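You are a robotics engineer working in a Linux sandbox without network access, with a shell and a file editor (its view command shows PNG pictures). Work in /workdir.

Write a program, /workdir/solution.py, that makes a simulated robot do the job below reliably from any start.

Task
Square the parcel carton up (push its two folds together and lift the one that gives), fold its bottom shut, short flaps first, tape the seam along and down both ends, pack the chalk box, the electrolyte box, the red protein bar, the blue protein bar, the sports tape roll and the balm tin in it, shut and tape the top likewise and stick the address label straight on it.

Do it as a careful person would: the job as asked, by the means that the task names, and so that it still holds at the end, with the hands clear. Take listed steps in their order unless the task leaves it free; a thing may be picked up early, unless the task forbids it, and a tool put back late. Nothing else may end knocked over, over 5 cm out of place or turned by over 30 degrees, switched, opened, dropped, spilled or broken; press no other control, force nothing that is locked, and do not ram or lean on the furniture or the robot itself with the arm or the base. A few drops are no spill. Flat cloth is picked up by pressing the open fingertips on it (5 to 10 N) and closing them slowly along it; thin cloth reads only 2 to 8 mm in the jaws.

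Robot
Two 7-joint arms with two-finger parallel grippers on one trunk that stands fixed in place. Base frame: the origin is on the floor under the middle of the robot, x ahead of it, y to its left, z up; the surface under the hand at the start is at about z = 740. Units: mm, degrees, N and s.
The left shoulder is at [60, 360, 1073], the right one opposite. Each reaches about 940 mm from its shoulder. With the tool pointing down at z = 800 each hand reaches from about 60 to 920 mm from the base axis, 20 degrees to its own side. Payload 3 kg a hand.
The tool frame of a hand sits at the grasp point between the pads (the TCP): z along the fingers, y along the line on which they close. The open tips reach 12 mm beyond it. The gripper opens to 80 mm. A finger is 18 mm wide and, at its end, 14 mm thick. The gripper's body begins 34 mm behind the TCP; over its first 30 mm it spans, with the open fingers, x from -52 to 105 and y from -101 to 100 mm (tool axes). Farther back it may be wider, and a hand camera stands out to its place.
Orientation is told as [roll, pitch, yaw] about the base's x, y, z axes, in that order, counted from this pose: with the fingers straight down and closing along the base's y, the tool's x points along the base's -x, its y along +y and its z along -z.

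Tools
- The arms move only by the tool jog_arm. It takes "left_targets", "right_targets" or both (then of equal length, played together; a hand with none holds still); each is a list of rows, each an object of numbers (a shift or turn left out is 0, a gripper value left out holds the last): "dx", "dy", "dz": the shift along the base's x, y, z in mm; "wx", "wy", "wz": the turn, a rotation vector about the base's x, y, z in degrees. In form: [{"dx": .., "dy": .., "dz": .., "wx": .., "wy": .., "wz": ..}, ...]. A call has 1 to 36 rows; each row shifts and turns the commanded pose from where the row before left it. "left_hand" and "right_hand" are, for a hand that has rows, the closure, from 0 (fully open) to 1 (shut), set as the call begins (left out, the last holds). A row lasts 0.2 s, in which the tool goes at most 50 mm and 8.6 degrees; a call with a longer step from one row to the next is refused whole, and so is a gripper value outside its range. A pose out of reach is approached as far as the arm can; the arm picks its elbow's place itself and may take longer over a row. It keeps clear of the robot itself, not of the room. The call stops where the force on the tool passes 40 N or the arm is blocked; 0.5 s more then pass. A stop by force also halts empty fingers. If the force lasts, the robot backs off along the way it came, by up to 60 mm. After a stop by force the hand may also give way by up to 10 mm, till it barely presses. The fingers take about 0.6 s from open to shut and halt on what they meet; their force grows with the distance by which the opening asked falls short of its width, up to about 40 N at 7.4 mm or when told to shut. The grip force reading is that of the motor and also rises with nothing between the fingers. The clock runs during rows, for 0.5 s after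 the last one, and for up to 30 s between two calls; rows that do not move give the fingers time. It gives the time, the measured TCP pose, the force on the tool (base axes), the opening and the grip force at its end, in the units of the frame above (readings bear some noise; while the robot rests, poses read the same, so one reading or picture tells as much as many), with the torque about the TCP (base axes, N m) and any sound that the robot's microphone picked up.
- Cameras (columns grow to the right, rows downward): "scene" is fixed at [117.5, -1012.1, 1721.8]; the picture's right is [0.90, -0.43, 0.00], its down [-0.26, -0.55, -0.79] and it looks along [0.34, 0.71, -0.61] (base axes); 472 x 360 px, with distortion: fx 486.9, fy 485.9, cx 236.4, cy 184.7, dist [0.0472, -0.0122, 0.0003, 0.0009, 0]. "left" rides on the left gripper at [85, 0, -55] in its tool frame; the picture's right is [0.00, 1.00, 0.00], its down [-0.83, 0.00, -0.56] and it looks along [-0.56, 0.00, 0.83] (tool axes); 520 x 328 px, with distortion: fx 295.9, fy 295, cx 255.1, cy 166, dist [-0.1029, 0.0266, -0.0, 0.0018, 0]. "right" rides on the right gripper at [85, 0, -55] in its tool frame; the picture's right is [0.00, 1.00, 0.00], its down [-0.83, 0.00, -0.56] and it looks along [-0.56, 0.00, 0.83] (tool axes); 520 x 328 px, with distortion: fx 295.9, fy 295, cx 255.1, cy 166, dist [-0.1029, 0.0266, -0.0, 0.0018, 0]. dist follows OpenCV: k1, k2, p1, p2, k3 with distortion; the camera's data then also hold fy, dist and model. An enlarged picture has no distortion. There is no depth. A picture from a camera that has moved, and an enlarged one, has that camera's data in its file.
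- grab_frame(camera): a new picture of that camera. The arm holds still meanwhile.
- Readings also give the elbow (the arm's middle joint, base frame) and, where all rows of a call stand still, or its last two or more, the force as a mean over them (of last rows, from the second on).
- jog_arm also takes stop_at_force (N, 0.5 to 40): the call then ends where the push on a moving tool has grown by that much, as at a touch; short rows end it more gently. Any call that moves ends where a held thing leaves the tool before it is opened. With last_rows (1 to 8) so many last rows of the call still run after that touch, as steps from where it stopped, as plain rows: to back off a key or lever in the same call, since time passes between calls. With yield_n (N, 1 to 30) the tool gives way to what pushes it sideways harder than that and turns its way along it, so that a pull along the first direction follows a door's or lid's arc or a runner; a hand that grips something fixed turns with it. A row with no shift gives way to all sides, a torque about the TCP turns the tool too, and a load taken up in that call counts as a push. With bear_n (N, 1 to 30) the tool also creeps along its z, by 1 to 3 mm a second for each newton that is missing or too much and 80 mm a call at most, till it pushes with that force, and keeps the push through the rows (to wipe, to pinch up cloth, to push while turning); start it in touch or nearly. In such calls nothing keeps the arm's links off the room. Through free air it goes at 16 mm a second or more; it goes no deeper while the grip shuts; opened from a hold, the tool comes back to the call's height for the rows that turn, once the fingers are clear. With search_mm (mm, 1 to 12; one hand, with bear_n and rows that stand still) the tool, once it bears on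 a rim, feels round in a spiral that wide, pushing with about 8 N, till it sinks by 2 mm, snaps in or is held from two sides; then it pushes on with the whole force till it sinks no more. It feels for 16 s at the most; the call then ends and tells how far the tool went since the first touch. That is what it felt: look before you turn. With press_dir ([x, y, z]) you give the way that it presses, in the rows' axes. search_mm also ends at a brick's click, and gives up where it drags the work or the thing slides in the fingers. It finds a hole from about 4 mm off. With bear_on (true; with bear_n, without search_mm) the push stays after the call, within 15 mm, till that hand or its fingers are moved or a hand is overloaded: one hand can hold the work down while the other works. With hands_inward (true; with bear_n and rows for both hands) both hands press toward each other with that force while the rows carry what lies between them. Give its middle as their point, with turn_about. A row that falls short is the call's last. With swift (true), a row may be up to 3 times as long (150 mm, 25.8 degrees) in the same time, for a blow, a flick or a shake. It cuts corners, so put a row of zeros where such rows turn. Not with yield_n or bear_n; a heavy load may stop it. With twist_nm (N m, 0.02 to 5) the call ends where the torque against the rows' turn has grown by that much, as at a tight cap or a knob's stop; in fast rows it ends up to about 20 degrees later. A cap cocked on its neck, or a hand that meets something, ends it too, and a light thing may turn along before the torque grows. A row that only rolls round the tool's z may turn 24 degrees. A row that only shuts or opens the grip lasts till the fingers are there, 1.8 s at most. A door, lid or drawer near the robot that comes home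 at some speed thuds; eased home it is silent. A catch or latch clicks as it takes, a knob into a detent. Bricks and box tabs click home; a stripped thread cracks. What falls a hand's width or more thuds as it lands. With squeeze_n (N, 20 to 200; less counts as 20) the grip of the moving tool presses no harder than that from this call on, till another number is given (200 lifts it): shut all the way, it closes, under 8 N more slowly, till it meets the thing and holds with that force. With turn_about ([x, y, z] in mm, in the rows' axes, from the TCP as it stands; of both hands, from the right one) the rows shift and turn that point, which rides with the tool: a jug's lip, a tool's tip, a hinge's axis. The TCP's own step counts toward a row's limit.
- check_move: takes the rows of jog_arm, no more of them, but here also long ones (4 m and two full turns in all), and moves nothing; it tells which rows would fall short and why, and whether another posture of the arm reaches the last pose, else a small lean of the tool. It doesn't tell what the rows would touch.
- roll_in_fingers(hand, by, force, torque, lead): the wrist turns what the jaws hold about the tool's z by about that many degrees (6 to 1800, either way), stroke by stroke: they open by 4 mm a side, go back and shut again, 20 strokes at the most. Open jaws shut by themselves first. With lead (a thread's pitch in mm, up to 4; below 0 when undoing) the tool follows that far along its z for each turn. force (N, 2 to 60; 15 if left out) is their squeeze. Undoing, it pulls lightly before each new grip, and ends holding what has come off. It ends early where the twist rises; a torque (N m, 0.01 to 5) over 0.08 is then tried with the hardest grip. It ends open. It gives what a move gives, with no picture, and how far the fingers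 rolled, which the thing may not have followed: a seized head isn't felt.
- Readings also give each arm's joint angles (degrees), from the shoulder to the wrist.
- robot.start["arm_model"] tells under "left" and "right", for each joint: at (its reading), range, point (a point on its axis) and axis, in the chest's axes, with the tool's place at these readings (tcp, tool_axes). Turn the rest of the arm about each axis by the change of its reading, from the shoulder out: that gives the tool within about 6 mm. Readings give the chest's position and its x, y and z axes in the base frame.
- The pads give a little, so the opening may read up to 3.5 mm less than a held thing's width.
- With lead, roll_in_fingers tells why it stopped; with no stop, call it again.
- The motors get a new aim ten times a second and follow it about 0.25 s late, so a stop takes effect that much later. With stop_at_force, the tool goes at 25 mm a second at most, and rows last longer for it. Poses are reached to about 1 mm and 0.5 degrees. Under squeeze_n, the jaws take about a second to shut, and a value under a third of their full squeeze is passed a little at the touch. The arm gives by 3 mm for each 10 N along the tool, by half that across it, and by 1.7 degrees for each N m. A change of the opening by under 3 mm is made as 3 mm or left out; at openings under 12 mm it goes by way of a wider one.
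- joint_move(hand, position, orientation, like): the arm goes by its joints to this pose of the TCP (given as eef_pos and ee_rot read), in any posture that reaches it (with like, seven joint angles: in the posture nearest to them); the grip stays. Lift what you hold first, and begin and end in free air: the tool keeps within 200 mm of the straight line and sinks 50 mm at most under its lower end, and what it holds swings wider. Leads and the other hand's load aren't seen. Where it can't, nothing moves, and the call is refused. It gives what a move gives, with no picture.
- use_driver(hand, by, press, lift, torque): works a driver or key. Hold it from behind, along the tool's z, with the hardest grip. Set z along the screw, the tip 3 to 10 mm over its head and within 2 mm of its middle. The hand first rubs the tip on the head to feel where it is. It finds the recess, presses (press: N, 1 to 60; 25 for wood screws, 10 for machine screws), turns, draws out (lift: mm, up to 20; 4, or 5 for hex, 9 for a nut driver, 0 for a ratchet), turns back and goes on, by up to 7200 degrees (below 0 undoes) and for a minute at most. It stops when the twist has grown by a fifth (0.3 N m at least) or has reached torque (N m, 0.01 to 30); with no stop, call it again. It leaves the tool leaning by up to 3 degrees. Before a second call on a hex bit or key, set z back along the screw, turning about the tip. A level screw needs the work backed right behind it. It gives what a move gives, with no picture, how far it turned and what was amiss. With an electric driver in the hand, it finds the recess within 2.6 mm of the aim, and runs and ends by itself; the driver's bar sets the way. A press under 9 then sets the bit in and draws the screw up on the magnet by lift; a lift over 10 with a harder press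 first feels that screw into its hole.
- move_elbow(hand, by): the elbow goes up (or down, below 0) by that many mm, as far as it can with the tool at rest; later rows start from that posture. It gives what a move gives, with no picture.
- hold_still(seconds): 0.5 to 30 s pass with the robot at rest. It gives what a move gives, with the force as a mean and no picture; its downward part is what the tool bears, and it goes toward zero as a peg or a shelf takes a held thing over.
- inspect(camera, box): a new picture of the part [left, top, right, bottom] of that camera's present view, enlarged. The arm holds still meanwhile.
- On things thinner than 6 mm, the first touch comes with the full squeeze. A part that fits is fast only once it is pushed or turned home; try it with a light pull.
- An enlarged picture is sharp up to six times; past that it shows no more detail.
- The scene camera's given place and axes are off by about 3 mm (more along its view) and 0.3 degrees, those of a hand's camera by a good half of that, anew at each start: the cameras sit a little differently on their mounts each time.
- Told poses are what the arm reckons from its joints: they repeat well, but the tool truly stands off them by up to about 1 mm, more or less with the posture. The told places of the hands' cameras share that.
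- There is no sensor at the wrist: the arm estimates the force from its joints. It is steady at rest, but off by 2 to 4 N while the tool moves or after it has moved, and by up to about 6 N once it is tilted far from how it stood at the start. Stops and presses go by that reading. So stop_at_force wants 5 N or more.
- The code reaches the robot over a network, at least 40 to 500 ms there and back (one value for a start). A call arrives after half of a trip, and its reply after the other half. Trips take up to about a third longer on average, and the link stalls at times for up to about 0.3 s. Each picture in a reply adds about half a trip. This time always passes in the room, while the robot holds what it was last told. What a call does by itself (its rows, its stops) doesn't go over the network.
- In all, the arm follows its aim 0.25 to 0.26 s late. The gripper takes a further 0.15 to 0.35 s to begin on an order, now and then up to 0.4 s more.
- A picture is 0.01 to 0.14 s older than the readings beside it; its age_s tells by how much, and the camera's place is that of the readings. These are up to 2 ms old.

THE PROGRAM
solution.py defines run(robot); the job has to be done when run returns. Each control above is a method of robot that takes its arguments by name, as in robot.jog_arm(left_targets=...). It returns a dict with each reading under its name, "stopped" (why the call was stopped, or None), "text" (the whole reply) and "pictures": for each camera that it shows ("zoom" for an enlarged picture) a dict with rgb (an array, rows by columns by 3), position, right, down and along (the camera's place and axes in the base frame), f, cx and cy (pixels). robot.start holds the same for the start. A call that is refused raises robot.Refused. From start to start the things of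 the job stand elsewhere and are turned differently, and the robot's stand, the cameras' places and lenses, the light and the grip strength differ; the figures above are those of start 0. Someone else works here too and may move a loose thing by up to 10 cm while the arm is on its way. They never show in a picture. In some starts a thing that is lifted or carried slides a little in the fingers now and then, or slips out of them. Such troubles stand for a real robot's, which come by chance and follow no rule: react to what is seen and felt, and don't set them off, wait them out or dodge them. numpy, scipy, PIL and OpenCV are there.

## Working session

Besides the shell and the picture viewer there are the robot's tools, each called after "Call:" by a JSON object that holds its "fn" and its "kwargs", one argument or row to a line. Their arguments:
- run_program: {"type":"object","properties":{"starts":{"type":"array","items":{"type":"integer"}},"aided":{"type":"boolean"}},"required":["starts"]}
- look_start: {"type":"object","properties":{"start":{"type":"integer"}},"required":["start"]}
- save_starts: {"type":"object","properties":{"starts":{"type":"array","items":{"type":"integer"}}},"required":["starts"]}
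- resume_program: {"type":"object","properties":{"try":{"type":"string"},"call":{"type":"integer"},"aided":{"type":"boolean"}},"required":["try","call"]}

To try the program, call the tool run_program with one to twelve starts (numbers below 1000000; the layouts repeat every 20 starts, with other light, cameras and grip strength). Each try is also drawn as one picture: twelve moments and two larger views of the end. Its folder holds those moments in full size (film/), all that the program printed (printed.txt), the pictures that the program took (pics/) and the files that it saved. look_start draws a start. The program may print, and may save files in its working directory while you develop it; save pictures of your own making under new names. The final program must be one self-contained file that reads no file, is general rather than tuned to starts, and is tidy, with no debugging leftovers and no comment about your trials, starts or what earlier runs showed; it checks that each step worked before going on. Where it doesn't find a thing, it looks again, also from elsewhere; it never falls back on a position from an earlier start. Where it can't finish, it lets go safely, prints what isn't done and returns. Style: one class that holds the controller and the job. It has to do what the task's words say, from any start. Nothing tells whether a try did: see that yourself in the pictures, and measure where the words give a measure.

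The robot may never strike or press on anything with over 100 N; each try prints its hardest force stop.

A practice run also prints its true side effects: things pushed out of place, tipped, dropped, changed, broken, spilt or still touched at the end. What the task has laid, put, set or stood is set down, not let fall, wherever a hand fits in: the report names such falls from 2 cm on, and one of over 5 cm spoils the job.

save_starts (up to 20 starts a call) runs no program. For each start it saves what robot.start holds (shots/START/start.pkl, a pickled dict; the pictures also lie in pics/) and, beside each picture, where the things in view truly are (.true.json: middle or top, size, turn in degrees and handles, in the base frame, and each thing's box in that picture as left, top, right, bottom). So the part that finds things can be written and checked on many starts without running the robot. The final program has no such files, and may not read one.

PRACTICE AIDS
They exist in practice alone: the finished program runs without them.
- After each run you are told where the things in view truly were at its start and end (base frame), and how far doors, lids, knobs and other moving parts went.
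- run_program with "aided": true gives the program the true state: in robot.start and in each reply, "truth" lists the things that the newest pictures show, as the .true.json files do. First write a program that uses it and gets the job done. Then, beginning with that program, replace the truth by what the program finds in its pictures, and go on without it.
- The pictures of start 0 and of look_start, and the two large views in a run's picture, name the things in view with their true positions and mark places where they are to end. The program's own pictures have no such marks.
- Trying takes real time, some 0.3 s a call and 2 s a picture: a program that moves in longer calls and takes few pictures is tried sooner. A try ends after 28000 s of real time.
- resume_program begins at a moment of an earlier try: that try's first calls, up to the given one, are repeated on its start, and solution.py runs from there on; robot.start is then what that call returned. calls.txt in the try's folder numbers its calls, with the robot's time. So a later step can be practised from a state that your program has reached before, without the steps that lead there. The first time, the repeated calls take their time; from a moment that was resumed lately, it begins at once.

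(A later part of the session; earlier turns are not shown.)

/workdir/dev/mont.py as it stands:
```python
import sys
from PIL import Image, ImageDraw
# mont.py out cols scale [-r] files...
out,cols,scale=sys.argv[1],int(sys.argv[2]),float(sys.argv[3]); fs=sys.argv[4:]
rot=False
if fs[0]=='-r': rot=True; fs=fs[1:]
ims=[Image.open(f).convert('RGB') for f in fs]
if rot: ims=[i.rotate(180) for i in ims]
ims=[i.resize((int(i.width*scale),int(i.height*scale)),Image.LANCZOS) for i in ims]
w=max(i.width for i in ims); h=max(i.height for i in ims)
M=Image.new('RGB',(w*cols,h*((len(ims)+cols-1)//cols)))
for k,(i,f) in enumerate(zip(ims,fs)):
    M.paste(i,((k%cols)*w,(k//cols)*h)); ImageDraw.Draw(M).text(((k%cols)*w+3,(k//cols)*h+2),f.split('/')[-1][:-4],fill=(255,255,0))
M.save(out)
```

```bash
cd /workdir/runs && awk '/== tape the bottom/{f=1} f' 091_start147/log.txt | head -34 | cut -c1-220; grep site 091_start147/log.txt | cut -c1-80; echo; awk '/== pack the red/{f=1} f' 091_start149/log.txt | head -30 | cut -c1-200
```

```text
== tape the bottom step 5 #185 t398
49   see SHUT189 q0.98 [484, -40, 118] err 0.7 -1.8 -0.4 
50   see tape gun q0.99 [701, -396, 30] err 1.5 1.8 0.1 
51   see tape gun q0.98 [700, -397, 31] err 0.4 1.3 0.6 
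52 lifted #201 t428  L [-2,2,17] o65.0 m25 R [0,-1,-6] o22.1 g32 m27
53 inhand 0.98 [0.7 0.6 0.4] #207 t438 [407, -79, 876] -62.0 90  L [-2,1,17] o65.0 m25 R [0,-2,-5] o22.1 m37
54 wall #209 t443  L [-2,2,17] o65.0 m25 R [2,-7,-3] o22.6 m20 rip
55 up #210 t446  L [-3,2,17] o65.0 m25 R [4,-9,-6] o24.2 m24 rip, rip
56 over #211 t450  L [-2,1,16] o65.0 m25 R [1,-3,-3] o22.1 m28 rip
57 felt 12.0 #212 t451  L [-2,1,16] o65.0 m25 R [2,-3,4] o22.1 m27
58 top #213 t454  L [-2,1,17] o65.0 m25 R [2,-5,6] o22.1 m26 rip, rip
59 brace #220 t465  L [-5,4,22] o66.0 m55 R [0,-2,4] o22.1 m26
60 end #221 t469  L [-3,3,21] o66.0 m55 R [1,-4,4] o21.8 m44 rip, rip, rip
61 corner #222 t472  L [0,-2,20] o66.0 m55 R [-6,10,14] o22.1 m48
62 down #223 t475  L [7,-8,17] o65.0 m55 R [-4,4,9] o22.1 m50
63 cut #224 t477  L [4,-3,20] o65.0 m55 R [0,-1,-5] o22.1 m28
64 away #226 t483  L [4,-2,19] o65.0 m55 R [-1,-2,-3] o22.1 m31
65 spot 54 30 #227 t484  L [-2,0,-1] o66.0 m59 R [0,-2,-3] o22.1 m31
66   see SHUT189 q0.98 [536, -41, 140] err 12.0 0.9 -0.7 
67 tape -0 -1 -1 5 84 85 85 85 86 86 86 86 86 87 86 88 87 87 88 | 25 23 26 27 68 70 66 66 65 65 66 66 69 69 70 70 72 74 74 #247 t520 [478, -109, 876] -40.0 90  L [0,2,0] o66.0 m30 R [0,0,-1] o52.0 m72 snap
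TROUBLE seal:1387 Trouble('the strip is not whole')
68 trouble #248 t520 [478, -109, 876] -40.0 90  L [0,2,0] o66.0 m30 R [0,0,-1] o52.0 m72
     left [358, 200, 1208] [11, -50, 8, 144, 18, 74, -48]
     right [608, -281, 1208] [5, 3, -2, 95, 15, 90, -116]
69   see HALF189 q0.97 [539, -43, 140, 79, 83] err 5.2 -1.1 -0.7 
70   see SHUT189 q0.99 [536, -43, 140] err 2.3 -1.1 -0.7 
71   see tape gun q0.98 [698, -359, 32] err 1.9 1.4 0.3 
72   see tape gun q0.97 [696, -360, 33] err -0.3 -0.1 0.8 
73 lifted #280 t573  L [-3,2,13] o66.0 m29 R [0,0,-6] o22.1 g32 m24
      plan right room -36 [ 724. -203. 1165.]
74 inhand 0.98 [0.8 0.7 0.5] #284 t579 [478, -109, 876] -40.0 90  L [-3,2,13] o66.0 m29 R [0,-3,-4] o22.1 m30
75 wall #286 t584  L [-3,2,13] o66.0 m29 R [4,-7,-4] o22.6 m30 rip
76 up #287 t588  L [-3,2,13] o66.0 m29 R [6,-6,-5] o24.2 m29 rip
77 over #288 t591  L [-3,1,13] o66.0 m29 R [1,-5,-5] o22.1 m38
12 site [480. -35.] room 18 reach 3 #10 t10 [456, 113, 742] -87.0 0  L [-1,0,-1]

== pack the red protein bar step 10 #359 t690
99   see red protein bar q0.92 [310, 370, -59] err 1.6 -4.7 -1.0 
100 rake [85. 85.  0.] merit 11 #366 t706  L [0,-1,0] o14.3 m19 R [1,0,0] o49.1 m35
101   see red protein bar q0.90 [379, 444, -45] err 3.1 -4.1 -0.1 
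102   see red protein bar q0.90 [379, 445, -45] err 3.2 -3.4 0.2 
103 rake [85. 85.  0.] merit 27 #377 t726  L [0,0,-1] o14.3 m25 R [1,0,0] o49.1 m35
104   see red protein bar q0.89 [458, 523, -44] err 3.3 -3.6 0.5 
105   see red protein bar q0.97 [452, 530, -45] err -2.8 3.1 -0.2 
106   see red protein bar q0.91 [454, 528, -46] err -1.3 1.5 -0.7 
107 room 13 #390 t750  L [0,1,1] o57.6 m29 R [2,1,0] o49.1 m35
TROUBLE pack:1581 pick:1618 _move2:1838 Trouble("stopped in row 4 (left hand): the force on the tool changed by as much as was asked; the commanded pose now lies on the row's line, as far along as the
108 trouble #392 t752 [571, 3, 792] -62.0 90  L [-1,0,0] o57.6 m31 R [2,1,0] o49.1 m35
     left [454, 528, 778] [55, 61, -71, 143, 96, 63, -133]
     right [370, -336, 1232] [11, -49, -10, 138, 6, 84, -66]
109   see red protein bar q0.97 [451, 530, -45] err -3.6 3.1 -0.3 
110   see red protein bar q0.90 [453, 528, -46] err -2.4 1.0 -0.7 
111 room 13 #406 t774  L [-1,0,1] o57.6 m25 R [1,2,1] o49.1 m36
TROUBLE pack:1581 pick:1618 _move2:1838 Trouble("stopped in row 5 (left hand): the force on the tool changed by as much as was asked; the commanded pose now lies on the row's line, as far along as the
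112 trouble #408 t777 [571, 3, 792] -62.0 90  L [-1,0,2] o57.6 m28 R [1,1,1] o49.1 m36
     left [454, 528, 775] [-11, 21, -7, 146, 61, 15, -122]
     right [370, -336, 1232] [11, -48, -10, 138, 6, 84, -66]
113   see red protein bar q0.97 [450, 530, -46] err -3.4 3.6 -0.5 
114   see red protein bar q0.90 [451, 527, -46] err -1.6 0.8 -0.8 
115 room 13 #422 t798  L [-1,0,0] o57.6 m25 R [1,1,0] o49.1 m36
TROUBLE pack:1581 pick:1618 _move2:1838 Trouble("stopped in row 5 (left hand): the force on the tool changed by as much as was asked; the commanded pose now lies on the row's line, as far along as the
116 trouble #424 t800 [571, 3, 792] -62.0 90  L [-1,1,-1] o57.6 m28 R [2,2,1] o49.1 m36
     left [452, 527, 773] [-10, 21, -8, 146, 61, 15, -122]
     right [371, -336, 1232] [11, -48, -10, 138, 6, 84, -66]
117   see red protein bar q0.97 [449, 528, -46] err -3.2 3.0 -0.7 
118   see red protein bar q0.90 [450, 526, -46] err -1.8 1.0 -1.0 
```

```bash
cd /workdir/runs && ls 091_start149 | grep -E "10[5-9]|112" ; ls 091_start147 | grep -E "0(49|5.|6[0-9])"; python3 ../dev/mont.py /tmp/m.png 3 1 091_start149/s106_red.png 091_start149/t108_trouble.png 091_start147/t067_tape.png; python3 ../dev/mont.py /tmp/m2.png 1 1 091_start147/s066_carton.png
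```

```text
s105.pkl
s105_red.png
s106.pkl
s106_red.png
s109.pkl
s109_red.png
t108_trouble.json
t108_trouble.png
t112_trouble.json
t112_trouble.png
s049.pkl
s049_carton.png
s050.pkl
s050_tape.png
s051.pkl
s051_tape.png
s066.pkl
s066_carton.png
s069.pkl
s069_carton.png
t053_inhand.json
t053_inhand.png
t067_tape.json
t067_tape.png
t068_trouble.json
t068_trouble.png
```

View /tmp/m.png

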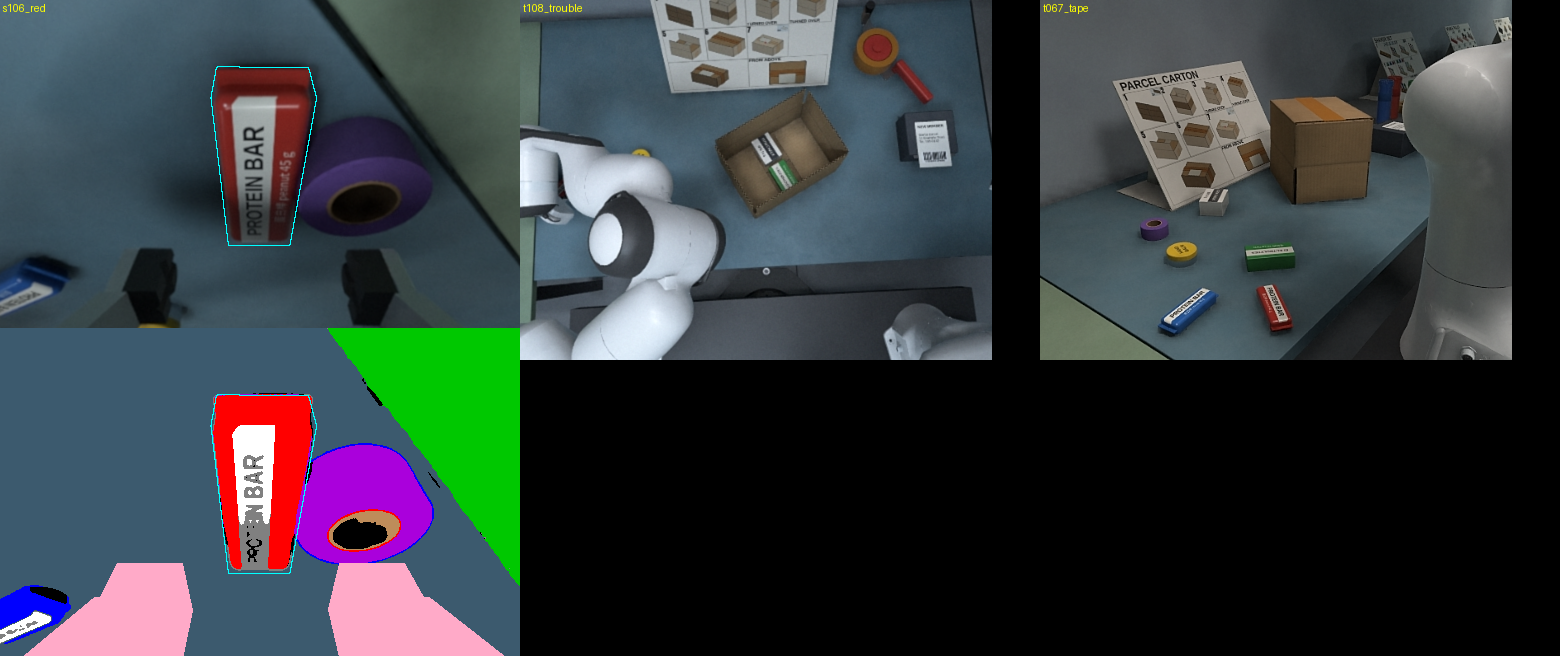

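View /tmp/m2.png

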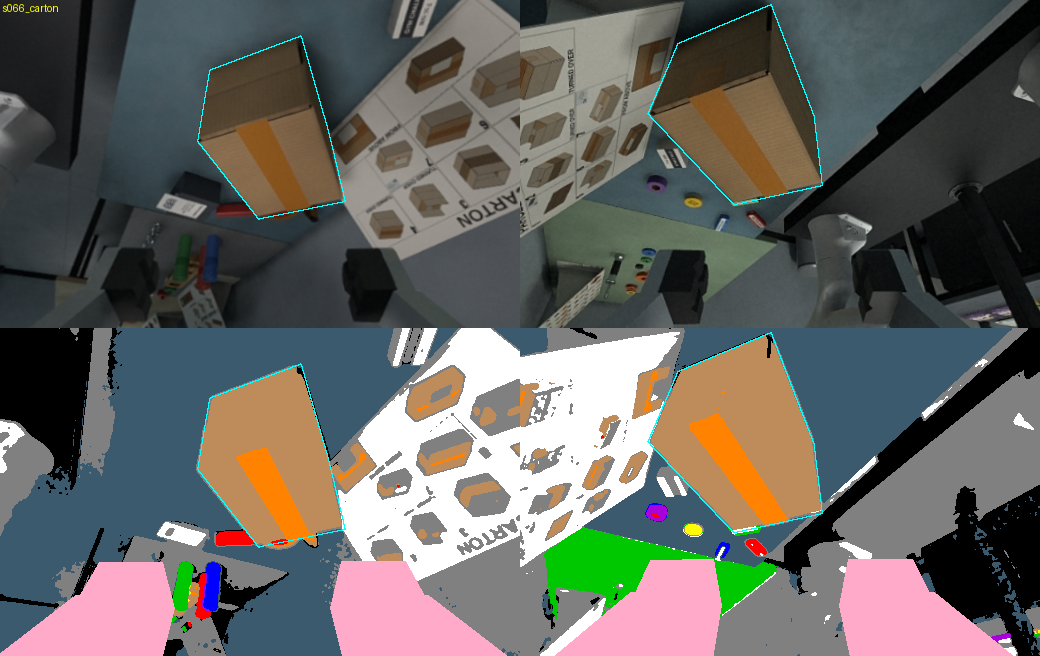

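```bash
cd /workdir/runs && for d in 091_start* 090_start*; do awk -v d=$d '/ lifted /{g=$NF; for(i=1;i<=NF;i++) if($i ~ /^g[0-9]/) g=$i} /see SHUT/{e=$(NF-2)" "$(NF-1)" "$NF} / inhand /{ih=$4" "$5" "$6} / felt /{f=$3} /^[0-9]+ (end #|corner|down|cut)/{s=$0; sub(/.* R /,"",s); sub(/ m[0-9]+/,"",s); gsub(/, rip/,"",s); o=o" | "s} /^[0-9]+ cut/{print substr(d,10), g, "e",e, "f",f, o; o=""}' $d/log.txt; done | sed 's/o22.1//g' | cut -c1-170
```

```text
140 g36 e 0.3 -1.7 -0.8 f 10.5  | [-1,-1,4] o21.9 rip | [-3,5,-2] o22.5 rip | [-4,9,-1] o26.7 rip | [-3,5,-5] o24.6 snap
140 g36 e 0.5 -1.7 -0.7 f 7.5  | [0,-1,6]  rip | [-2,5,-3] o22.8 rip | [-4,9,-2] o26.8 rip | [-2,5,-2] o24.4 snap
141 g28 e 0.2 -1.3 -0.8 f 9.0  | [0,0,3] o22.0 rip | [0,5,-4] o23.2 rip | [-4,7,-4] o27.9 rip | [-2,4,-3] o25.5 snap
141 g28 e 0.4 -1.9 -1.0 f 9.0  | [1,-1,3] o22.0 rip | [-1,5,-5] o23.2 rip | [-1,7,-3] o27.7 rip | [-1,4,-3] o25.3 snap
143 g36 e 0.5 -1.1 -1.0 f 9.0  | [-1,0,4] o21.8 rip | [-4,7,-5] o22.7 rip | [-4,9,-3] o26.7 rip | [-2,2,-3] o24.6 snap
143 g36 e 0.7 -1.1 -1.0 f 9.0  | [0,0,5] o21.8 rip | [-3,7,-5] o22.7 rip | [-4,7,-3] o26.9 rip | [-2,4,-2] o24.8 snap
145 g27 e -0.0 -0.8 0.2 f 9.0  | [1,0,4]  rip | [0,3,-4] o23.0 rip | [-2,6,-3] o27.6 rip | [-1,4,-3] o25.0 snap
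145 g27 e 0.0 -1.7 -0.5 f 7.5  | [1,0,1] o22.0 rip | [-2,4,-3] o23.3 rip | [-3,6,-3] o28.0 rip | [0,4,0] o25.4 snap
146 g26 e 0.1 -1.2 -1.3 f 10.5  | [0,-1,6] o22.4 rip | [-1,4,1] o23.1 rip | [-3,7,1] o27.9 rip | [-2,3,2] o26.2 snap
146 g26 e 0.3 -1.1 -0.0 f 10.5  | [2,-1,7]  rip | [-2,5,-1] o23.1 rip | [-4,6,1] o27.5 rip | [-1,3,3] o25.5 snap
147 g32 e 0.7 -1.8 -0.4 f 12.0  | [1,-4,4] o21.8 rip | [-6,10,14]  | [-4,4,9]  | [0,-1,-5] 
148 g42 e 0.3 -0.1 -0.6 f 9.0  | [-2,-1,5] o22.0 rip | [-5,7,-2] o22.2 rip | [-6,4,-4] o25.3 rip | [-4,1,-4] o23.1 snap
148 g42 e 1.0 -0.3 -1.1 f 7.5  | [-2,0,8] o22.0 rip | [-7,8,-3] o22.4 rip | [-8,10,-3] o26.2 rip | [-3,1,-4] o24.4 snap
149 g45 e 0.5 -2.1 -1.2 f 9.0  | [4,0,7] o22.0 rip | [0,9,-2] o22.4 rip | [-2,11,-1] o26.4 rip | [-1,6,-3] o24.2 snap
151 g22 e 0.8 -1.8 -0.7 f 9.0  | [0,0,4] o22.4 rip | [-2,4,-3] o23.6 rip | [-2,5,-2] o28.1 rip | [0,2,-2] o26.6 snap
151 g22 e 1.2 -1.3 0.3 f 9.0  | [0,0,3] o22.4 rip | [-1,3,-4] o23.6 rip | [-2,6,-3] o28.1 rip, snap | [-2,3,-3] o26.6 snap
153 g29 e 1.1 -1.0 -1.0 f 9.0  | [2,-1,5] o22.2 rip | [0,3,-2] o22.8 rip | [-1,5,-2] o27.6 rip | [1,2,1] o24.9 snap
153 g29 e 1.4 -1.7 -0.1 f 9.0  | [3,0,6] o22.2 rip | [-1,4,-2] o23.1 rip | [0,5,-2] o27.9 rip | [0,2,0] o25.2 snap, snap
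154 g39 e 0.0 -2.2 -0.3 f 9.0  | [-2,0,5] o22.0 rip | [-4,7,-2] o22.6 rip | [-5,10,-2] o26.7 rip | [-1,5,-2] o24.9 snap
154 g39 e 0.3 -2.1 0.0 f 7.5  | [0,1,7] o22.0 rip | [-3,8,-3] o22.6 rip | [-4,11,-3] o26.7 rip | [-2,3,0] o24.9 snap
155 g22 e -0.8 -0.9 -0.8 f 7.5  | [0,-3,3] o22.6 rip | [-2,-1,-4] o23.7 rip | [-3,2,-5] o28.1 rip | [-1,2,-2] o25.9 snap
155 g22 e -0.6 -1.1 -0.5 f 9.0  | [0,-2,5] o22.2 rip | [0,1,-5] o23.3 rip | [-2,3,-3] o28.5 rip | [-2,1,-2] o25.5
122 g35 e 0.5 3.4 -0.8 f 7.5  | [4,-1,8]  rip | [-1,5,0] o22.4 rip | [-1,8,1] o26.7 rip | [0,2,-1] o24.4 snap
122 g35 e -0.3 -1.0 -0.3 f 7.5  | [3,-2,8]  rip | [0,3,-1] o22.7 rip | [-1,7,0] o27.0 rip | [0,2,1] o24.6 snap
125 g26 e -0.4 -2.1 -0.9 f 7.5  | [2,0,2] o22.4 rip | [0,5,-4] o23.1 rip | [-2,7,-2] o28.1 rip | [-1,5,0] o25.4 snap
127 g39 e 0.8 -0.7 -0.8 f 9.0  | [4,-1,5] o21.8 rip | [-6,13,12] o22.0 | [-4,7,-2] o23.1 rip | [-3,8,16] o21.8 snap
127 g39 e 0.9 -0.7 -1.5 f 7.5  | [6,1,6] o21.8 rip | [0,6,-4] o22.5 rip | [-1,11,-1] o26.6 rip | [2,6,-4] o24.5 snap
128 g20 e 0.2 -2.1 0.1 f 7.5  | [2,-1,4] o22.3 rip | [0,1,-2] o23.6 | [-2,4,-2] o28.8 rip | [0,3,-1] o26.4 snap
129 g27 e 2.0 2.9 -0.9 f 10.5  | [-2,-3,3]  rip | [-4,1,-2] o22.7 rip | [-8,4,-4] o27.5 rip | [-3,3,-4] o25.3 snap
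129 g26 e 1.1 -0.7 -1.1 f 10.5  | [-3,-4,3]  rip | [-7,2,-4] o23.0 rip | [-9,4,-1] o28.2 rip | [-5,3,-3] o25.9 snap, snap
130 g39 e -0.2 -1.1 0.0 f 10.5  | [0,-2,2] o21.8 rip | [-4,6,-4] o22.4 rip | [-4,8,-5] o26.7 rip | [-2,2,-6] o24.4 snap
130 g39 e -0.6 -1.4 -0.3 f 7.5  | [0,-3,4] o21.8 rip | [-3,5,-4] o22.8 rip | [-6,7,-3] o27.0 rip | [-3,2,-7] o24.7 snap
131 g44 e 0.6 -0.6 -1.1 f 9.0  | [1,0,6] o21.8 rip | [-3,8,-2] o22.3 rip | [-4,10,-2] o26.0 rip | [-1,4,-4] o24.2 snap
134 g22 e -0.7 -4.4 -0.8 f 9.0  | [-3,-3,2] o22.0 rip | [-6,0,-4] o23.9 rip | [-6,1,-2] o28.9 rip | [-6,2,-4] o26.6 snap
134 g21 e 0.1 -4.5 -1.5 f 6.0  | [-2,-3,3] o22.4 rip | [-12,13,17] o22.0 | [-8,2,-3] o25.1 rip | [-5,-2,-3] o23.6
138 g31 e 0.7 -1.5 -0.4 f 9.0  | [1,0,6]  rip | [-1,5,-3] o23.1 rip | [-2,9,-3] o27.6 rip | [1,5,-1] o25.2 snap
138 g31 e 1.1 -1.7 -0.7 f 7.5  | [2,0,4]  rip | [-1,8,-3] o22.9 rip | [-3,8,-4] o27.6 rip | [0,6,-3] o25.2 snap
139 g23 e -0.7 -1.9 -1.8 f 9.0  | [-1,-2,3] o22.4 rip | [-2,3,-4] o23.4 rip | [-4,4,-4] o28.1 rip | [-2,1,-3] o26.5 snap
139 g23 e -0.2 -1.9 -1.3 f 7.5  | [0,-2,4]  rip | [-2,3,-4] o23.4 rip | [-4,5,-3] o28.1 rip | [-3,1,-2] o26.5 snap, snap
```

```bash
cd /workdir && sed -n 1,175p src/c_see.py
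```

```text
# ---- seeing ----

TINTS = {   # log(red / green) and log(blue / green), once the camera's cast is taken out
    "table": [(-0.22, 0.115), (-0.29, 0.14)],
    "grey": [(0, 0)],
    "card": [(0.19, -0.275), (0.25, -0.4)],
    "red": [(0.3, 0), (0.6, 0), (1, -0.05)],
    "green": [(-0.25, -0.2), (-0.5, -0.35), (-0.8, -0.6)],
    "blue": [(-0.25, 0.3), (-0.45, 0.48), (-0.75, 0.58)],
    "purple": [(0.2, 0.3), (0.28, 0.6)],
    "yellow": [(0.12, -0.6), (0.17, -0.9), (0.2, -1.4)],
    "orange": [(0.35, -0.6), (0.42, -0.85)],
    "white": [], "black": [], "hidden": []}
COLOURS = list(TINTS)
FINGER = [block(25, 21, -12, 13, (0, 7)), np.vstack([block(25, 18, -12, 0, (0, 10)), block(28, 28, -40, -25, (0, 18))])]


def tints(picture):
    """A picture's lens, and the tint and the lightness of each pixel once it is freed of distortion."""
    K = np.array([[picture["f"], 0, picture["cx"]], [0, picture["fy"], picture["cy"]], [0, 0, 1]])
    rgb = cv2.undistort(picture["rgb"], K, np.array(picture["dist"]))
    logs = np.log(cv2.GaussianBlur(rgb.astype(np.float32), (0, 0), 0.9) + 4)
    return K, logs[..., ::2] - logs[..., 1:2], logs[..., 1]


def rise(profile):
    """Where a profile rises most steeply."""
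    slope = np.gradient(profile)
    around = np.argmax(slope[3:-3]) + np.arange(7)
    return np.average(around, weights=slope[around].clip(0) ** 2 + 1e-9)


def calibrate(pictures):
    """A hand camera's colour cast, the table's lightness in it, and how far it sits off its given place.

    The pictures show the table, which is their coldest colour, and the wide open fingers with their dark tips.
    """
    lenses, tint, light = map(np.array, zip(*map(tints, pictures)))
    warmth = tint[..., 0] - tint[..., 1]
    table = abs(warmth - np.percentile(warmth, 20)) < 0.1
    (f, _, cx), (_, _, cy) = lenses[0][:2]
    mean = np.exp(light).mean(0)

    def span(centre, a, b):
        return slice(int(centre + f * a), int(centre + f * b))

    rows, left, right = span(cy, 0.23, 0.345), span(cx, -0.44, -0.31), span(cx, 0.31, 0.45)
    top = rows.start + np.mean([rise(-mean[rows, span(cx, a, a + 0.05)].mean(1)) for a in (-0.5, 0.45)])
    profile = mean[span(top, 0.065, 0.1)].mean(0)
    left, right = left.start + rise(profile[left]), right.start + rise(-profile[right])
    depth = 75.8 * f / (right - left)
    off = vec((cx - (left + right) / 2) * depth / f, 26.9 - (top - cy) * (depth - 3) / f, 100 - depth)
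    return np.median(tint[table], axis=0) - TINTS["table"][0], np.median(light[table]), off * (abs(off).max() < 6)


def sort_colours(picture, calibration, hand, opening):
    """A view: the picture of a hand at a pose, with each pixel sorted under one of the colours."""
    cast, lightness, off = calibration
    K, tint, light = tints(picture)
    kinds, samples = zip(*[(k, t) for k, name in enumerate(COLOURS) for t in TINTS[name]])
    colour = np.array(kinds, np.uint8)[((tint[:, :, None] - cast - samples) ** 2).sum(3).argmin(2)]
    grey = colour == COLOURS.index("grey")
    colour[grey & (light > lightness + 0.3)] = COLOURS.index("white")
    dark = light + tint[..., 0].clip(0) < lightness - 1.5
    colour[dark | grey & (light < lightness - 0.6)] = COLOURS.index("black")
    axes = np.array([picture["right"], picture["down"], picture["along"]])
    view = View(colour, tint[..., 0] - tint[..., 1], picture["position"] + off @ axes, K @ axes)
    for side in (1, -1):
        for part in FINGER:
            outline = project(view, hand[0] + ((part + Y * opening / 2) * (1, side, 1)) @ hand[1].T)
            cv2.fillConvexPoly(colour, cv2.convexHull(outline.astype(np.int32)), COLOURS.index("hidden"))
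    return view


def carried(view, now, then):
    """A hand's view, as if the hand and what it holds were still at an earlier pose."""
    turn = then[1] @ now[1].T
    return view._replace(eye=then[0] + turn @ (view.eye - now[0]), lens=view.lens @ turn.T)


def project(view, points):
    p = (points - view.eye) @ view.lens.T
    return p[..., :2] / np.maximum(p[..., 2:], 5)


def ground(view, pixels, height):
    """Where the rays of these pixels meet the level at a height over the table."""
    rays = np.c_[pixels, np.ones(len(pixels))] @ np.linalg.inv(view.lens).T
    return view.eye + rays * (TABLE + height - view.eye[2]) / np.minimum(rays[:, 2:], -0.05)


def sight_line(view, pose):
    """The lowest points of the line from the middle of a pose to a view's eye."""
    foot = vec(*pose[:2], TABLE + 8)
    return foot + np.outer(range(0, 50, 8), (view.eye - foot) / (view.eye - foot)[2])


def shows(view, *colours):
    return np.isin(view.colour, [COLOURS.index(c) for c in colours])


def patches(view, colours, height, least, most):
    """The places, at a height, of the largest patches in these colours whose area in square mm lies in a range."""
    mask = cv2.morphologyEx(shows(view, *colours).astype(np.uint8), cv2.MORPH_OPEN, np.ones((3, 3)))
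    stats, middles = cv2.connectedComponentsWithStats(mask)[2:]
    places = ground(view, middles[1:], height)
    areas = stats[1:, 4] * abs(np.cross(*[ground(view, middles[1:] + d, height) - places for d in np.eye(2)])[:, 2])
    return [places[k] for k in np.argsort(-areas) if least < areas[k] < most][:8]


def silhouette(view, parts, pose):
    """A window of a view around convex parts at a pose, and how far they cover each pixel in it, up to 255."""
    outlines = [project(view, placed(part, pose)) for part in parts]
    points, size = np.vstack(outlines), view.colour.shape[::-1]
    low = np.clip(points.min(0) - 8, 0, np.subtract(size, 1)).astype(int)
    high = np.clip(points.max(0) + 9, low + 1, size).astype(int)
    cover = np.zeros((high - low)[::-1], np.uint8)
    for outline in outlines:
        cv2.fillConvexPoly(cover, cv2.convexHull(((outline - low) * 16).astype(np.int32)), 255, cv2.LINE_AA, 4)
    return np.s_[low[1]:high[1], low[0]:high[0]], cover


def share(view, parts, pose, *colours):
    """How much of what is seen of convex parts at a pose shows these colours."""
    window, cover = silhouette(view, parts, pose)
    seen = (cover > 127) & ~shows(view, "hidden")[window]
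    return shows(view, *colours)[window][seen].sum() / (seen.sum() + 20)


def taped(view, stations, pose):
    """How much warmer the carton's colour is on the seam's line than beside it, at (along, height) stations."""
    points = [[(along, across, height) for across in (-58, -46, -12, -6, 6, 12, 46, 58)] for along, height in stations]
    warmth = cv2.remap(view.warmth, project(view, placed(points, pose)).astype(np.float32), None, cv2.INTER_LINEAR)
    return warmth[:, 2:6].mean(1) - warmth[:, [0, 1, 6, 7]].mean(1)


def fit(views, thing, guess, rigid=False):
    """Moves a thing's silhouette from a guess to where it covers its colours best.

    Gives the quality of the match, up to 1, and the pose; what follows the yaw in it are the shape's arguments,
    which a rigid fit leaves as they are.
    """
    values = np.array([thing.weights[c] for c in COLOURS], np.float32)
    evidence = [cv2.GaussianBlur(values[view.colour], (0, 0), 1) for view in views]

    def cost(free):
        pose = np.r_[free, guess[len(free):]]
        parts = thing.shape(*pose[3:])
        found = [silhouette(view, parts, pose) for view in views]
        return abs(pose - guess).sum() - sum((e[w] * cover).sum() for e, (w, cover) in zip(evidence, found)) / 255

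    free = vec(*guess[:3 if rigid else None])
    for size in (12, -6, 3, -1.5):
        simplex = free + size * np.vstack([0 * free, np.eye(len(free))])
        free = minimize(cost, free, method="Nelder-Mead",
                        options=dict(initial_simplex=simplex, xatol=abs(size) / 12, fatol=np.inf)).x
    pose = np.r_[free, guess[len(free):]]
    right = wrong = 0
    for view, e in zip(views, evidence):
        window, cover = silhouette(view, thing.shape(*pose[3:]), pose)
        inside = cover > 127
        ring = (cv2.dilate(cover, np.ones((15, 15))) > 127) & (cv2.dilate(cover, np.ones((3, 3))) < 128)
        right += e[window][inside].clip(0).sum()
        wrong += -e[window][inside].clip(None, 0).sum() + e[window][ring].clip(0).sum()
    return right / (right + wrong + 40), pose


def search(view, thing):
    """All matches of a thing in a view, as fit gives them; a small thing must be in full view and lie on the table."""
    matches = []
    for place in patches(view, *thing.patch):
        for start in thing.starts:
            quality, pose = fit([view], thing, np.r_[place[:2] + start[:2], start[2:]])
            if thing.ground:
```

```bash
cd /workdir/runs && awk '/aside chalk/{f=1} f' 091_start151/log.txt | head -14 | cut -c1-170; echo; awk '/== pack the balm/{f=1} f' 091_start153/log.txt | head -14 | cut -c1-170; echo;  awk '/== take the label/{f=1} f' 091_start143/log.txt | head -14 | cut -c1-170; grep -h -E "^[0-9]+ (scooped|label|peeled|end q)" 091_start*/log.txt | sed -E 's/ #.* R / /; s/ m[0-9]+//' | cut -d' ' -f2- | tr '\n' ' ' | sed 's/scooped/\nscooped/g' | cut -c1-170
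```

```text
18 aside chalk box [640. 360.  19.] #29 t49  L [0,1,0] o79.0 m51 R [2,0,0] o80.2 m58
19   see blue protein bar q0.92 [733, 20, 116] err 1.6 1.7 0.5 
20 rake [-39. -10.   0.] merit 34 #34 t62  L [0,-4,0] o14.1 m54 R [1,0,0] o80.2 m58
TROUBLE make_room:1100 pick:1614 rake:1647 _move2:1838 Trouble("stopped in row 6 (left hand): the force on the tool changed by as much as was asked; the commanded pose no
21 trouble #37 t67 kw=178 L [-1,-2,0] o14.1 m40 R [1,1,1] o80.2 m58
     left [770, 30, 774] [30, 58, -5, 79, -39, 25, -104]
     right [608, -460, 1199] [-5, 12, -5, 81, -2, 104, -10]
22   see blue protein bar q0.91 [755, 87, 116] err 1.9 -0.1 0.1 
23   see blue protein bar q0.94 [753, 91, 119] err -0.1 4.1 3.0 
24 rake [-52. -30.   0.] merit 10 #53 t100  L [-1,-3,0] o14.1 m56 R [1,1,-1] o80.2 m41
25   see blue protein bar q0.89 [710, 65, 120] err -0.3 3.6 0.2 
26   see blue protein bar q0.96 [707, 64, 120] err -2.6 3.2 -0.3 
27   see blue protein bar q0.88 [709, 62, 120] err -1.1 1.1 -0.2 
28 room 12 #66 t123  L [1,0,0] o57.8 m53 R [1,0,0] o80.2 m41

== pack the balm tin step 13 #501 t965
128   see balm tin q0.98 [301, 271, 0] err -0.5 -0.2 42.2 
129 rake [100.   0.   0.] merit 33 #508 t987  L [-1,-5,-1] o13.8 m17 R [1,1,1] o48.9 m36
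130   see balm tin q0.96 [394, 270, 0] err 0.7 -0.7 44.2 
131   see balm tin q0.92 [394, 274, 0] err 0.8 2.5 44.3 
132   see balm tin q0.87 [390, 277, 1] err -2.6 5.9 44.7 
133 room 82 #522 t1015  L [0,-2,-1] o78.6 m22 R [0,1,0] o48.9 m36
134   see OPEN105 q0.98 [519, -26, 120, 0, 2, 2, 3] err 6.9 4.9 0.5 
135 in True 50.3 #535 t1039 [588, 13, 792] -60.0 90  L [-1,0,-3] o51.0 m45 R [1,0,0] o48.9 m36
TROUBLE pack:1583 Trouble('it does not go down')
136 trouble #536 t1039 [588, 13, 792] -60.0 90  L [-1,0,-3] o51.0 m45 R [1,0,0] o48.9 m36
     left [553, -6, 873] [100, 54, -66, 113, 53, 48, 38]
     right [371, -336, 1232] [10, -49, -9, 138, 6, 84, -66]
137   inside balm tin 0.0000 ('true', 320, 39, 11, 16, 0)

== take the label step 16 #598 t1175
153   see label q0.98 [641, -514, 5] err 0.7 -0.4 -0.0 
154 scooped #606 t1188 [606, -4, 792] -63.0 90  L [1,1,1] o66.1 m24 R [0,0,-1] o35.9 m47
   STOPPED #607 jog_arm stopped in row 1 (right hand): the force on the tool passed its limit at 40 N (the readings are from after the stop); the commanded pose is now th
TROUBLE take_label:1698 set_jaws:704 _move2:1838 Trouble('stopped in row 1 (right hand): the force on the tool passed its limit at 40 N (the readings are from after the s
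155 trouble #608 t1190 [606, -4, 792] -63.0 90  L [1,1,1] o66.1 m24 R [-2,0,4] o1.7 m47
     left [408, 199, 1124] [11, -39, 8, 150, 20, 59, -54]
     right [601, -518, 841] [4, 24, -16, 127, 114, 16, -34]
156   see label q0.98 [642, -513, 6] err 0.5 -0.4 0.7 
157 scooped #624 t1216 [606, -4, 792] -63.0 90  L [0,1,2] o66.1 m40 R [-1,2,-1] o36.3 m47
158 label 1 0 #626 t1218 [606, -4, 792] -63.0 90  L [0,1,2] o66.1 m40 R [0,1,1] o0.4 m47
159 peeled 0.00 #629 t1224 [606, -4, 792] -63.0 90  L [0,1,2] o66.1 m40 R [1,0,0] o0.4 m40
== stick the label on step 17 #629 t1224
      plan left room -18 [429.  52. 950.]

scooped [0,-1,-1] o36.0 label 1 0 [2,0,4] o0.4 peeled 0.00 [0,-1,-1] o0.4 end q0.98 s -2.1 far -47.5 turn -1.5 [1,-1,0] o16.3 
scooped [-1,1,0] o36.3 label 1 0 [3,0,10] o0.8 peeled 0.00 [1,0,-1] o0.4 end q0.96 s 5.7 far -45.6 turn -1.5 [1,1,0] o16.3 
scooped [0,0,-1] o35.9 
scooped [-1,2,-1] o36.3 label 1 0 [0,1,1] o0.4 peeled 0.00 [1,0,0] o0.4 end q0.97 s -1.4 far -44.4 turn 0.6 [1,1,-2] o16.4 
scooped [0,2,-1] o36.0 label 1 0 [4,2,5] o0.4 peeled 0.00 [2,2,-1] o0.4 end q0.96 s -0.2 far -46.2 turn 0.3 [2,2,1] o16.4 
scooped [0,1,2] o36.0 label 1 0 [4,0,6] o0.3 peeled 0.00 [-1,1,2] o0.3 end q0.95 s -3.3 far -47.2 turn -0.0 [0,0,-2] o16.3 
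scooped [0,0,0] o36.1 label 1 0 [0,1,9] o0.2 peeled 0.00 [-1,-1,0] o0.2 end q0.97 s 3.3 far -49.2 turn -0.8 [-1,0,1] o16.3 
scooped [0,1,0] o36.1 label 1 -20 [0,2,9] o0.4 peeled 0.00 [0,1,-1] o0.4 end q0.97 s -0.3 far -41.3 turn 0.1 [2,2,0] o16.3 
scooped [1,-1,0] o36.0 label 1 0 [-1,-3,12] o0.3 peeled 0.00 [1,0,0] o0.3 end q0.97 s 0.5 far -46.1 turn 1.6 [1,0,0] o16.5 
scooped [0,-1,0] o36.0 label 1 0 [4,0,0] o0.3 peeled 0.00 [0,0,1] o0.3 end q0.98 s -5.1 far -47.2 turn -1.3 [0,1,0] o16.5 
scooped [0,0,-1] o35.9 label 1 0 [3,-1,3] o0.4 peeled 0.00 [0,-1,-2] o0.4 end q0.97 s -3.1 far -48.3 turn 0.2 [2,0,0] o16.3 
```

```bash
cd /workdir && sed -n 175,353p src/c_see.py; cd runs; python3 ../dev/mont.py /tmp/m.png 3 1 091_start143/t154_scooped.png 091_start143/t157_scooped.png 091_start143/t158_label.png 091_start153/t135_in.png  091_start153/t136_trouble.png 091_start151/t021_trouble.png; grep -h "see OPEN105" 091_start153/log.txt | cut -c1-90
```

```text
            if thing.ground:
                points = project(view, placed(np.vstack(thing.shape()), pose))
                whole = points.min() > 0 and (points < view.colour.shape[::-1]).all()
                window, cover = silhouette(view, thing.shape(), pose)
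                hidden, floor = shows(view, "hidden")[window], shows(view, "table", "card")[window]
                beside = (cover < 128) & ~hidden
                quality *= whole * (hidden[cover > 127].sum() < 0.2 * (cover > 127).sum())
                quality *= min(1, floor[beside].sum() / (beside.sum() + 1) / thing.ground)
            for part, *colours in thing.marks:
                quality *= min(1, 2 * share(view, [part], pose, *colours))
            matches.append((quality, pose))
    return matches


def table_corners(views):
    """The near right and the far left corner of the table, as far as views show it within reach."""
    grid = np.moveaxis(np.mgrid[250:1050:10, -700:700:10, TABLE:TABLE + 1][..., 0], 0, -1)
    bare = np.zeros(grid.shape[:2], np.uint8)
    for view in views:
        mask = cv2.morphologyEx(shows(view, "table").astype(np.uint8), cv2.MORPH_OPEN, np.ones((7, 7)))
        bare |= cv2.remap(mask, project(view, grid).astype(np.float32), None, cv2.INTER_NEAREST)
    labels, stats = cv2.connectedComponentsWithStats(bare, connectivity=4)[1:3]
    return np.percentile(grid[labels == 1 + np.argmax(stats[1:, 4]), :2], [1, 99], axis=0)


# ---- the things ----

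ON_LEGS, UPRIGHT = 189, 105         # the height of the carton's upper hinges: on its open top flaps, or on its bottom
GUN_GRIP = vec(-45, -17.5, 29)      # in the gun's axes: x toward the roller, y toward the blade's side
GUN_ROLLER = vec(141.5, -50.5, 29)
GUN_TOOL = rot(Y, -24) @ np.diag([1.0, -1.0, -1.0])
GUN_HULL = np.vstack([disc(116, 0, 58, (35, 8.5))[::3], block(26, 26, 0, 56, GUN_ROLLER[:2]),
                      [(-155, -17, 12), (-100, -17, 12), (90, -20, 0)]])
GUN_HAND = GUN_GRIP + hull(50) @ GUN_TOOL.T
BRACE_POSTURE = (-30, 42, 65, 105, -3, 68, -116)
TAPE_POSTURE = (-86, 58, 98, 131, -112, 16, 70)
PARK_POSTURE = (10, -38, -4, 135, 6, 78, -64)

# The items go on two piles, one on each side of the seam: floor is the height that one lies at, middle and reach
# are how far its middle and the TCP are off the seam, and tilt is how far the fingers lean toward the near wall.
ITEMS = {
    "chalk box": Item(70, 50, 34, "white", 1, 4, 46, 23, -3),
    "electrolyte box": Item(82, 46, 26, "green", -1, 4, 38, 38, 12),
    "red protein bar": Item(90, 32, 19, "red", -1, 30, 36, 37, 12),
    "blue protein bar": Item(90, 32, 19, "blue", -1, 49, 36, 37, 12),
    "sports tape roll": Item(52, 52, 25, "purple", 1, 38, 40, 36, 10),
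    "balm tin": Item(52, 52, 22, "yellow", 1, 63, 40, 38, 12)}


def weights(rest, **given):
    """How much each colour speaks for a thing."""
    return {**dict.fromkeys(COLOURS, rest), "table": -1, "hidden": 0, **given}


def tube(slant, height):
    """The four walls of the carton, sheared to a slant and standing on end."""
    corners = [121.5 * i * X + 87.5 * j * level(slant) for i, j in ((1, 1), (1, -1), (-1, -1), (-1, 1))]
    return [np.array([a, b, a + Z * height, b + Z * height]) for a, b in zip(corners, corners[1:] + corners[:1])]


def lying_tube(slant):
    return [wall[:, [0, 2, 1]] + (0, -135.5, 1.5 + 87.5 * sin(slant)) for wall in tube(slant, 271)]


def flap(top, outward, angle):
    """The flap on the side with this heading, folded in by an angle."""
    reach, width = (121.5, 170) if outward % 180 == 0 else (87, 240)
    out, side = level(outward), level(outward + 90)
    return np.array([out * reach + side * k * width / 2 + Z * (top - 2) + r * (Z * cos(angle) - out * sin(angle))
                     for k in (-1, 1) for r in (0, 85)])


def open_carton(top, *angles):
    """The walls, with the near and the far flap and, if there are four angles, the left and the right one."""
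    return [block(246, 177, 0, top - 2)] + [flap(top, *both) for both in zip((90, 270, 0, 180), angles)]


def carton(shape, starts, length, width, height):
    return Thing(shape, weights(-0.2, card=1, orange=0.3, yellow=0), (["card"], height / 2, 15000, 1e6), starts,
                 [(0, 0, length / 2, width / 2, 0, height, 0)], 0, 0.85)


def item(it, on_edge=False):
    round_one = it.length == it.width
    part = disc(it.length, 0, it.height) if round_one else block(it.length, it.width, 0, it.height)
    body = (0, 0, it.length / 2, it.height) if round_one else (it.length / 2, it.width / 2, 0, it.height)
    if on_edge:
        part, body = part[:, [0, 2, 1]] + (0, -it.height / 2, it.width / 2), (it.length / 2, it.height / 2, 0, it.width)
    printed = dict(white=0, grey=int(it.colour == "white"), black=0)
    return Thing(lambda: [part], weights(-1, **{**printed, it.colour: 1}), ([it.colour], it.height / 2, 300, 12000),
                 [(0, 0, yaw) for yaw in ((0,) if round_one and not on_edge else (0, 60, 120))],
                 [(0, 0, *body, 0)], 0.6, 0.76 if it.colour == "white" else 0.65)


def around(x, y):
    """Guesses for a thing's pose at any yaw, from a patch that lies at this place on it."""
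    return [(*-placed((x, y, 0), (0, 0, yaw))[:2], yaw) for yaw in range(0, 360, 45)]


def fallen_gun(handle, bodies, least, *marks):
    x, y, height = handle.mean(0)
    return Thing(lambda: [handle], weights(-1, red=1), (["red"], height, 1000, 9000), around(x, y), bodies, 0.01, least,
                 marks)


FLAT = carton(lambda: [block(410, 101, 0, 9), block(404, 271, 0, 9)], [(0, 0, -90)], 410, 271, 12)
LYING_TUBE = carton(lying_tube, [(0, 0, -90, 45)], 370, 271, 150)
STANDING_TUBE = carton(partial(tube, height=271), [(0, 0, 115, 50), (0, 0, 115, 90)], 330, 180, 271)
ON_ITS_SIDE = carton(lambda: [block(246, 189, 0, 177)], [(0, 0, -70)], 246, 189, 177)
OPEN = {top: carton(partial(open_carton, top), [(0, 0, 115, 0, 0, 0, 0)], 246, 177, top + 84)
        for top in (ON_LEGS, UPRIGHT)}
HALF_OPEN = {top: thing._replace(starts=[(0, 0, 115, 0, 0)]) for top, thing in OPEN.items()}
SHUT = {top: carton(lambda top=top: [block(246, 177, 0, top)], [(0, 0, 115)], 246, 177, top) for top in OPEN}
BENCH = Thing(None, None, None, [], [(0, -500, 2000, 500, 0, 170, 0)], 0, 0)   # next door, with what stands on it
THINGS = {
    "carton": FLAT,
    "tape gun": Thing(lambda: [disc(75, 53, 54, (35, 8.5)), block(130, 21, 12, 46, (-87, -17.5))],
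                      weights(-0.5, red=1), (["red"], 53, 3000, 9000), [(-35, -8, 0)],
                      [(-88, -17.5, 65, 11, 0, 46, 0), (35, 8.5, 0, 0, 55, 56, 0), (135, -42, 8, 8, 12, 55, 0)],
                      0.2, 0.85),
    "label": Thing(lambda: [block(114, 76, 75, 75)], weights(-1, white=1, grey=-0.1), (["white"], 75, 3000, 12000),
                   [(0, 0, 0)], [(26, 0, 59, 60, 0, 75, 0), (0, 0, 57, 38, 0, 75, 0)], 0.05, 0.9),
    "leaflet": Thing(lambda: [np.vstack([block(0, 420, 0, 0, (-96, 0)), block(0, 420, 265, 265)])],
                     weights(0, white=1, card=0.5, orange=0.5), (["white"], 0, 15000, 1e6), [(0, 0, 0)],
                     [(0, 0, 96, 215, 0, 265, 0.36)], 0, 0.92),
    **{name: item(it) for name, it in ITEMS.items()},
    **dict.fromkeys(["left bench", "right bench"], BENCH)}

OVERTURNED = fallen_gun(
    block(118, 21, 12, 46, (-93, 17.5)), [(x, -y, *size) for x, y, *size in THINGS["tape gun"].bodies], 0.58,
    (block(110, 36, 57, 57, (30, 2)), "grey", "white"), (block(44, 14, 50, 50, (35, -48)), "orange", "red"))
ON_EDGE = fallen_gun(
    block(126, 34, 10, 32, (-88, 0)), [(35, 0, 55, 28, 0, 105, 0), (0, 0, 155, 28, 0, 60, 0)], 0.76,
    (block(70, 36, 90, 90, (35, 0)), "orange"), (block(30, 30, 105, 105, (35, 0)), "orange", "card"))
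NOSE_DOWN = fallen_gun(
    block(126, 34, 7, 28, (-88, 0)) @ rot(Y, 50).T + Z * 87,
    [(-68, 0, 25, 28, 0, 200, 0), (25, 0, 118, 28, 0, 125, 0)], 0.76, (block(70, 36, 60, 60, (85, 0)), "orange"))
FORMS = {   # how a thing may lie after a fall; the first is the right way
    "tape gun": [THINGS["tape gun"]._replace(starts=around(35, 8.5) + around(-10, 0), least=0.75),
                 OVERTURNED, ON_EDGE, NOSE_DOWN],
    **{name: [THINGS[name], item(it, True)] for name, it in ITEMS.items()}}
STUCK_LABEL = THINGS["label"]._replace(shape=lambda: [block(114, 76, UPRIGHT, UPRIGHT)])

SURVEY = [((480, 400), (480, -400)), ((760, 380), (740, -80)), ((700, 60), (700, -460))]   # for each hand to look at
LEFT_SHOULDER = vec(60, 360, 1073)
BEST_SITE = vec(520, -20, TABLE)
OUTLINE = np.vstack([block(246, width, 0, 0) for width in (177, 90, 0)] + [block(120, 177, 0, 0)])
WORK_ROOM = np.vstack([   # the outermost places of the carton and of the hands at work on it, in its axes
    block(364, 132, 0, 0), block(310, 166, 0, 0), block(250, 196, 0, 0), block(120, 196, 0, 0),
    *[block(60, width, 42, 42, (-200, 0)) for width in (60, 140, 210)],
    [(-262, -88, 55), (-275, 112, 65), (-387, -95, 111), (-376, -148, 217), (-251, -189, 182), (-175, -189, 160),
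     (-124, -189, 207), (48, -206, 113)]])
SEAM = 117                          # the heading of the seam that suits both arms


def grips(name, pose):
    """The ways to take an item at a pose by its narrow sides."""
    it = ITEMS[name]
    ways = [level(pose[2] + turn) for turn in range(0, 360, 180 if it.length > it.width else 30)]
    middle = vec(*pose[:2], TABLE + max(it.height - 4, 17))
    return [(middle - toward * (it.middle - it.reach), lean(toward, it.tilt)) for toward in ways]


def by_the_end(pose, camera_behind):
    """The grip on the end of the overturned gun's handle."""
    return placed((-135, 17.5, 29), pose), lean(level(pose[2]), 25, camera_behind)


def leeway(name, pose, sites, work=WORK_ROOM, form=OPEN[UPRIGHT]):
    """How far a thing at a pose keeps from the work at each site, and the hand that takes it from the carton there."""
    hand = placed(GUN_HAND, pose)
    if name in ITEMS:
        middle = placed(Z * 20, pose)
        leaning = lean(unit((middle - LEFT_SHOULDER) * (1, 1, 0)), 20)
        hand = np.vstack([placed(disc(190, 60, 60)[:18], pose),
                          *[wrist((middle, tool), LEFT_SHOULDER) for tool in (DOWN, leaning)]])
    hand = hand - sites[:, None] * (1, 1, 0)
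    return np.minimum(distance(sites[:, None] + work @ rot(Z, SEAM).T, THINGS[name].bodies, pose).min(1) - 5,
                      distance(hand, form.bodies, (0, 0, SEAM)).min(1) - 5)
91   see OPEN105 q0.98 [489, -39, 118, 0, 2, 2, 3] err 4.7 2.4 1.5 
96   see OPEN105 q0.98 [491, -37, 118, 0, 2, 2, 3] err 6.2 4.8 0.8 
103   see OPEN105 q0.98 [496, -36, 119, 0, 2, 2, 3] err 6.1 4.9 0.5 
110   see OPEN105 q0.97 [502, -34, 119, 0, 2, 2, 3] err 7.0 4.9 0.2 
117   see OPEN105 q0.98 [509, -30, 119, 0, 2, 2, 3] err 6.7 4.5 0.6 
124   see OPEN105 q0.98 [516, -27, 120, 0, 2, 2, 3] err 7.0 4.8 0.2 
134   see OPEN105 q0.98 [519, -26, 120, 0, 2, 2, 3] err 6.9 4.9 0.5 
141   see OPEN105 q0.98 [520, -26, 120, 0, 2, 2, 3] err 7.3 4.7 0.2 
145   see OPEN105 q0.98 [520, -28, 122, -1, 0, 2, 2] err 5.9 1.5 1.7 
146   see OPEN105 q0.98 [516, -29, 120, -1, 0, 2, 2] err 2.2 0.1 -0.0 
```

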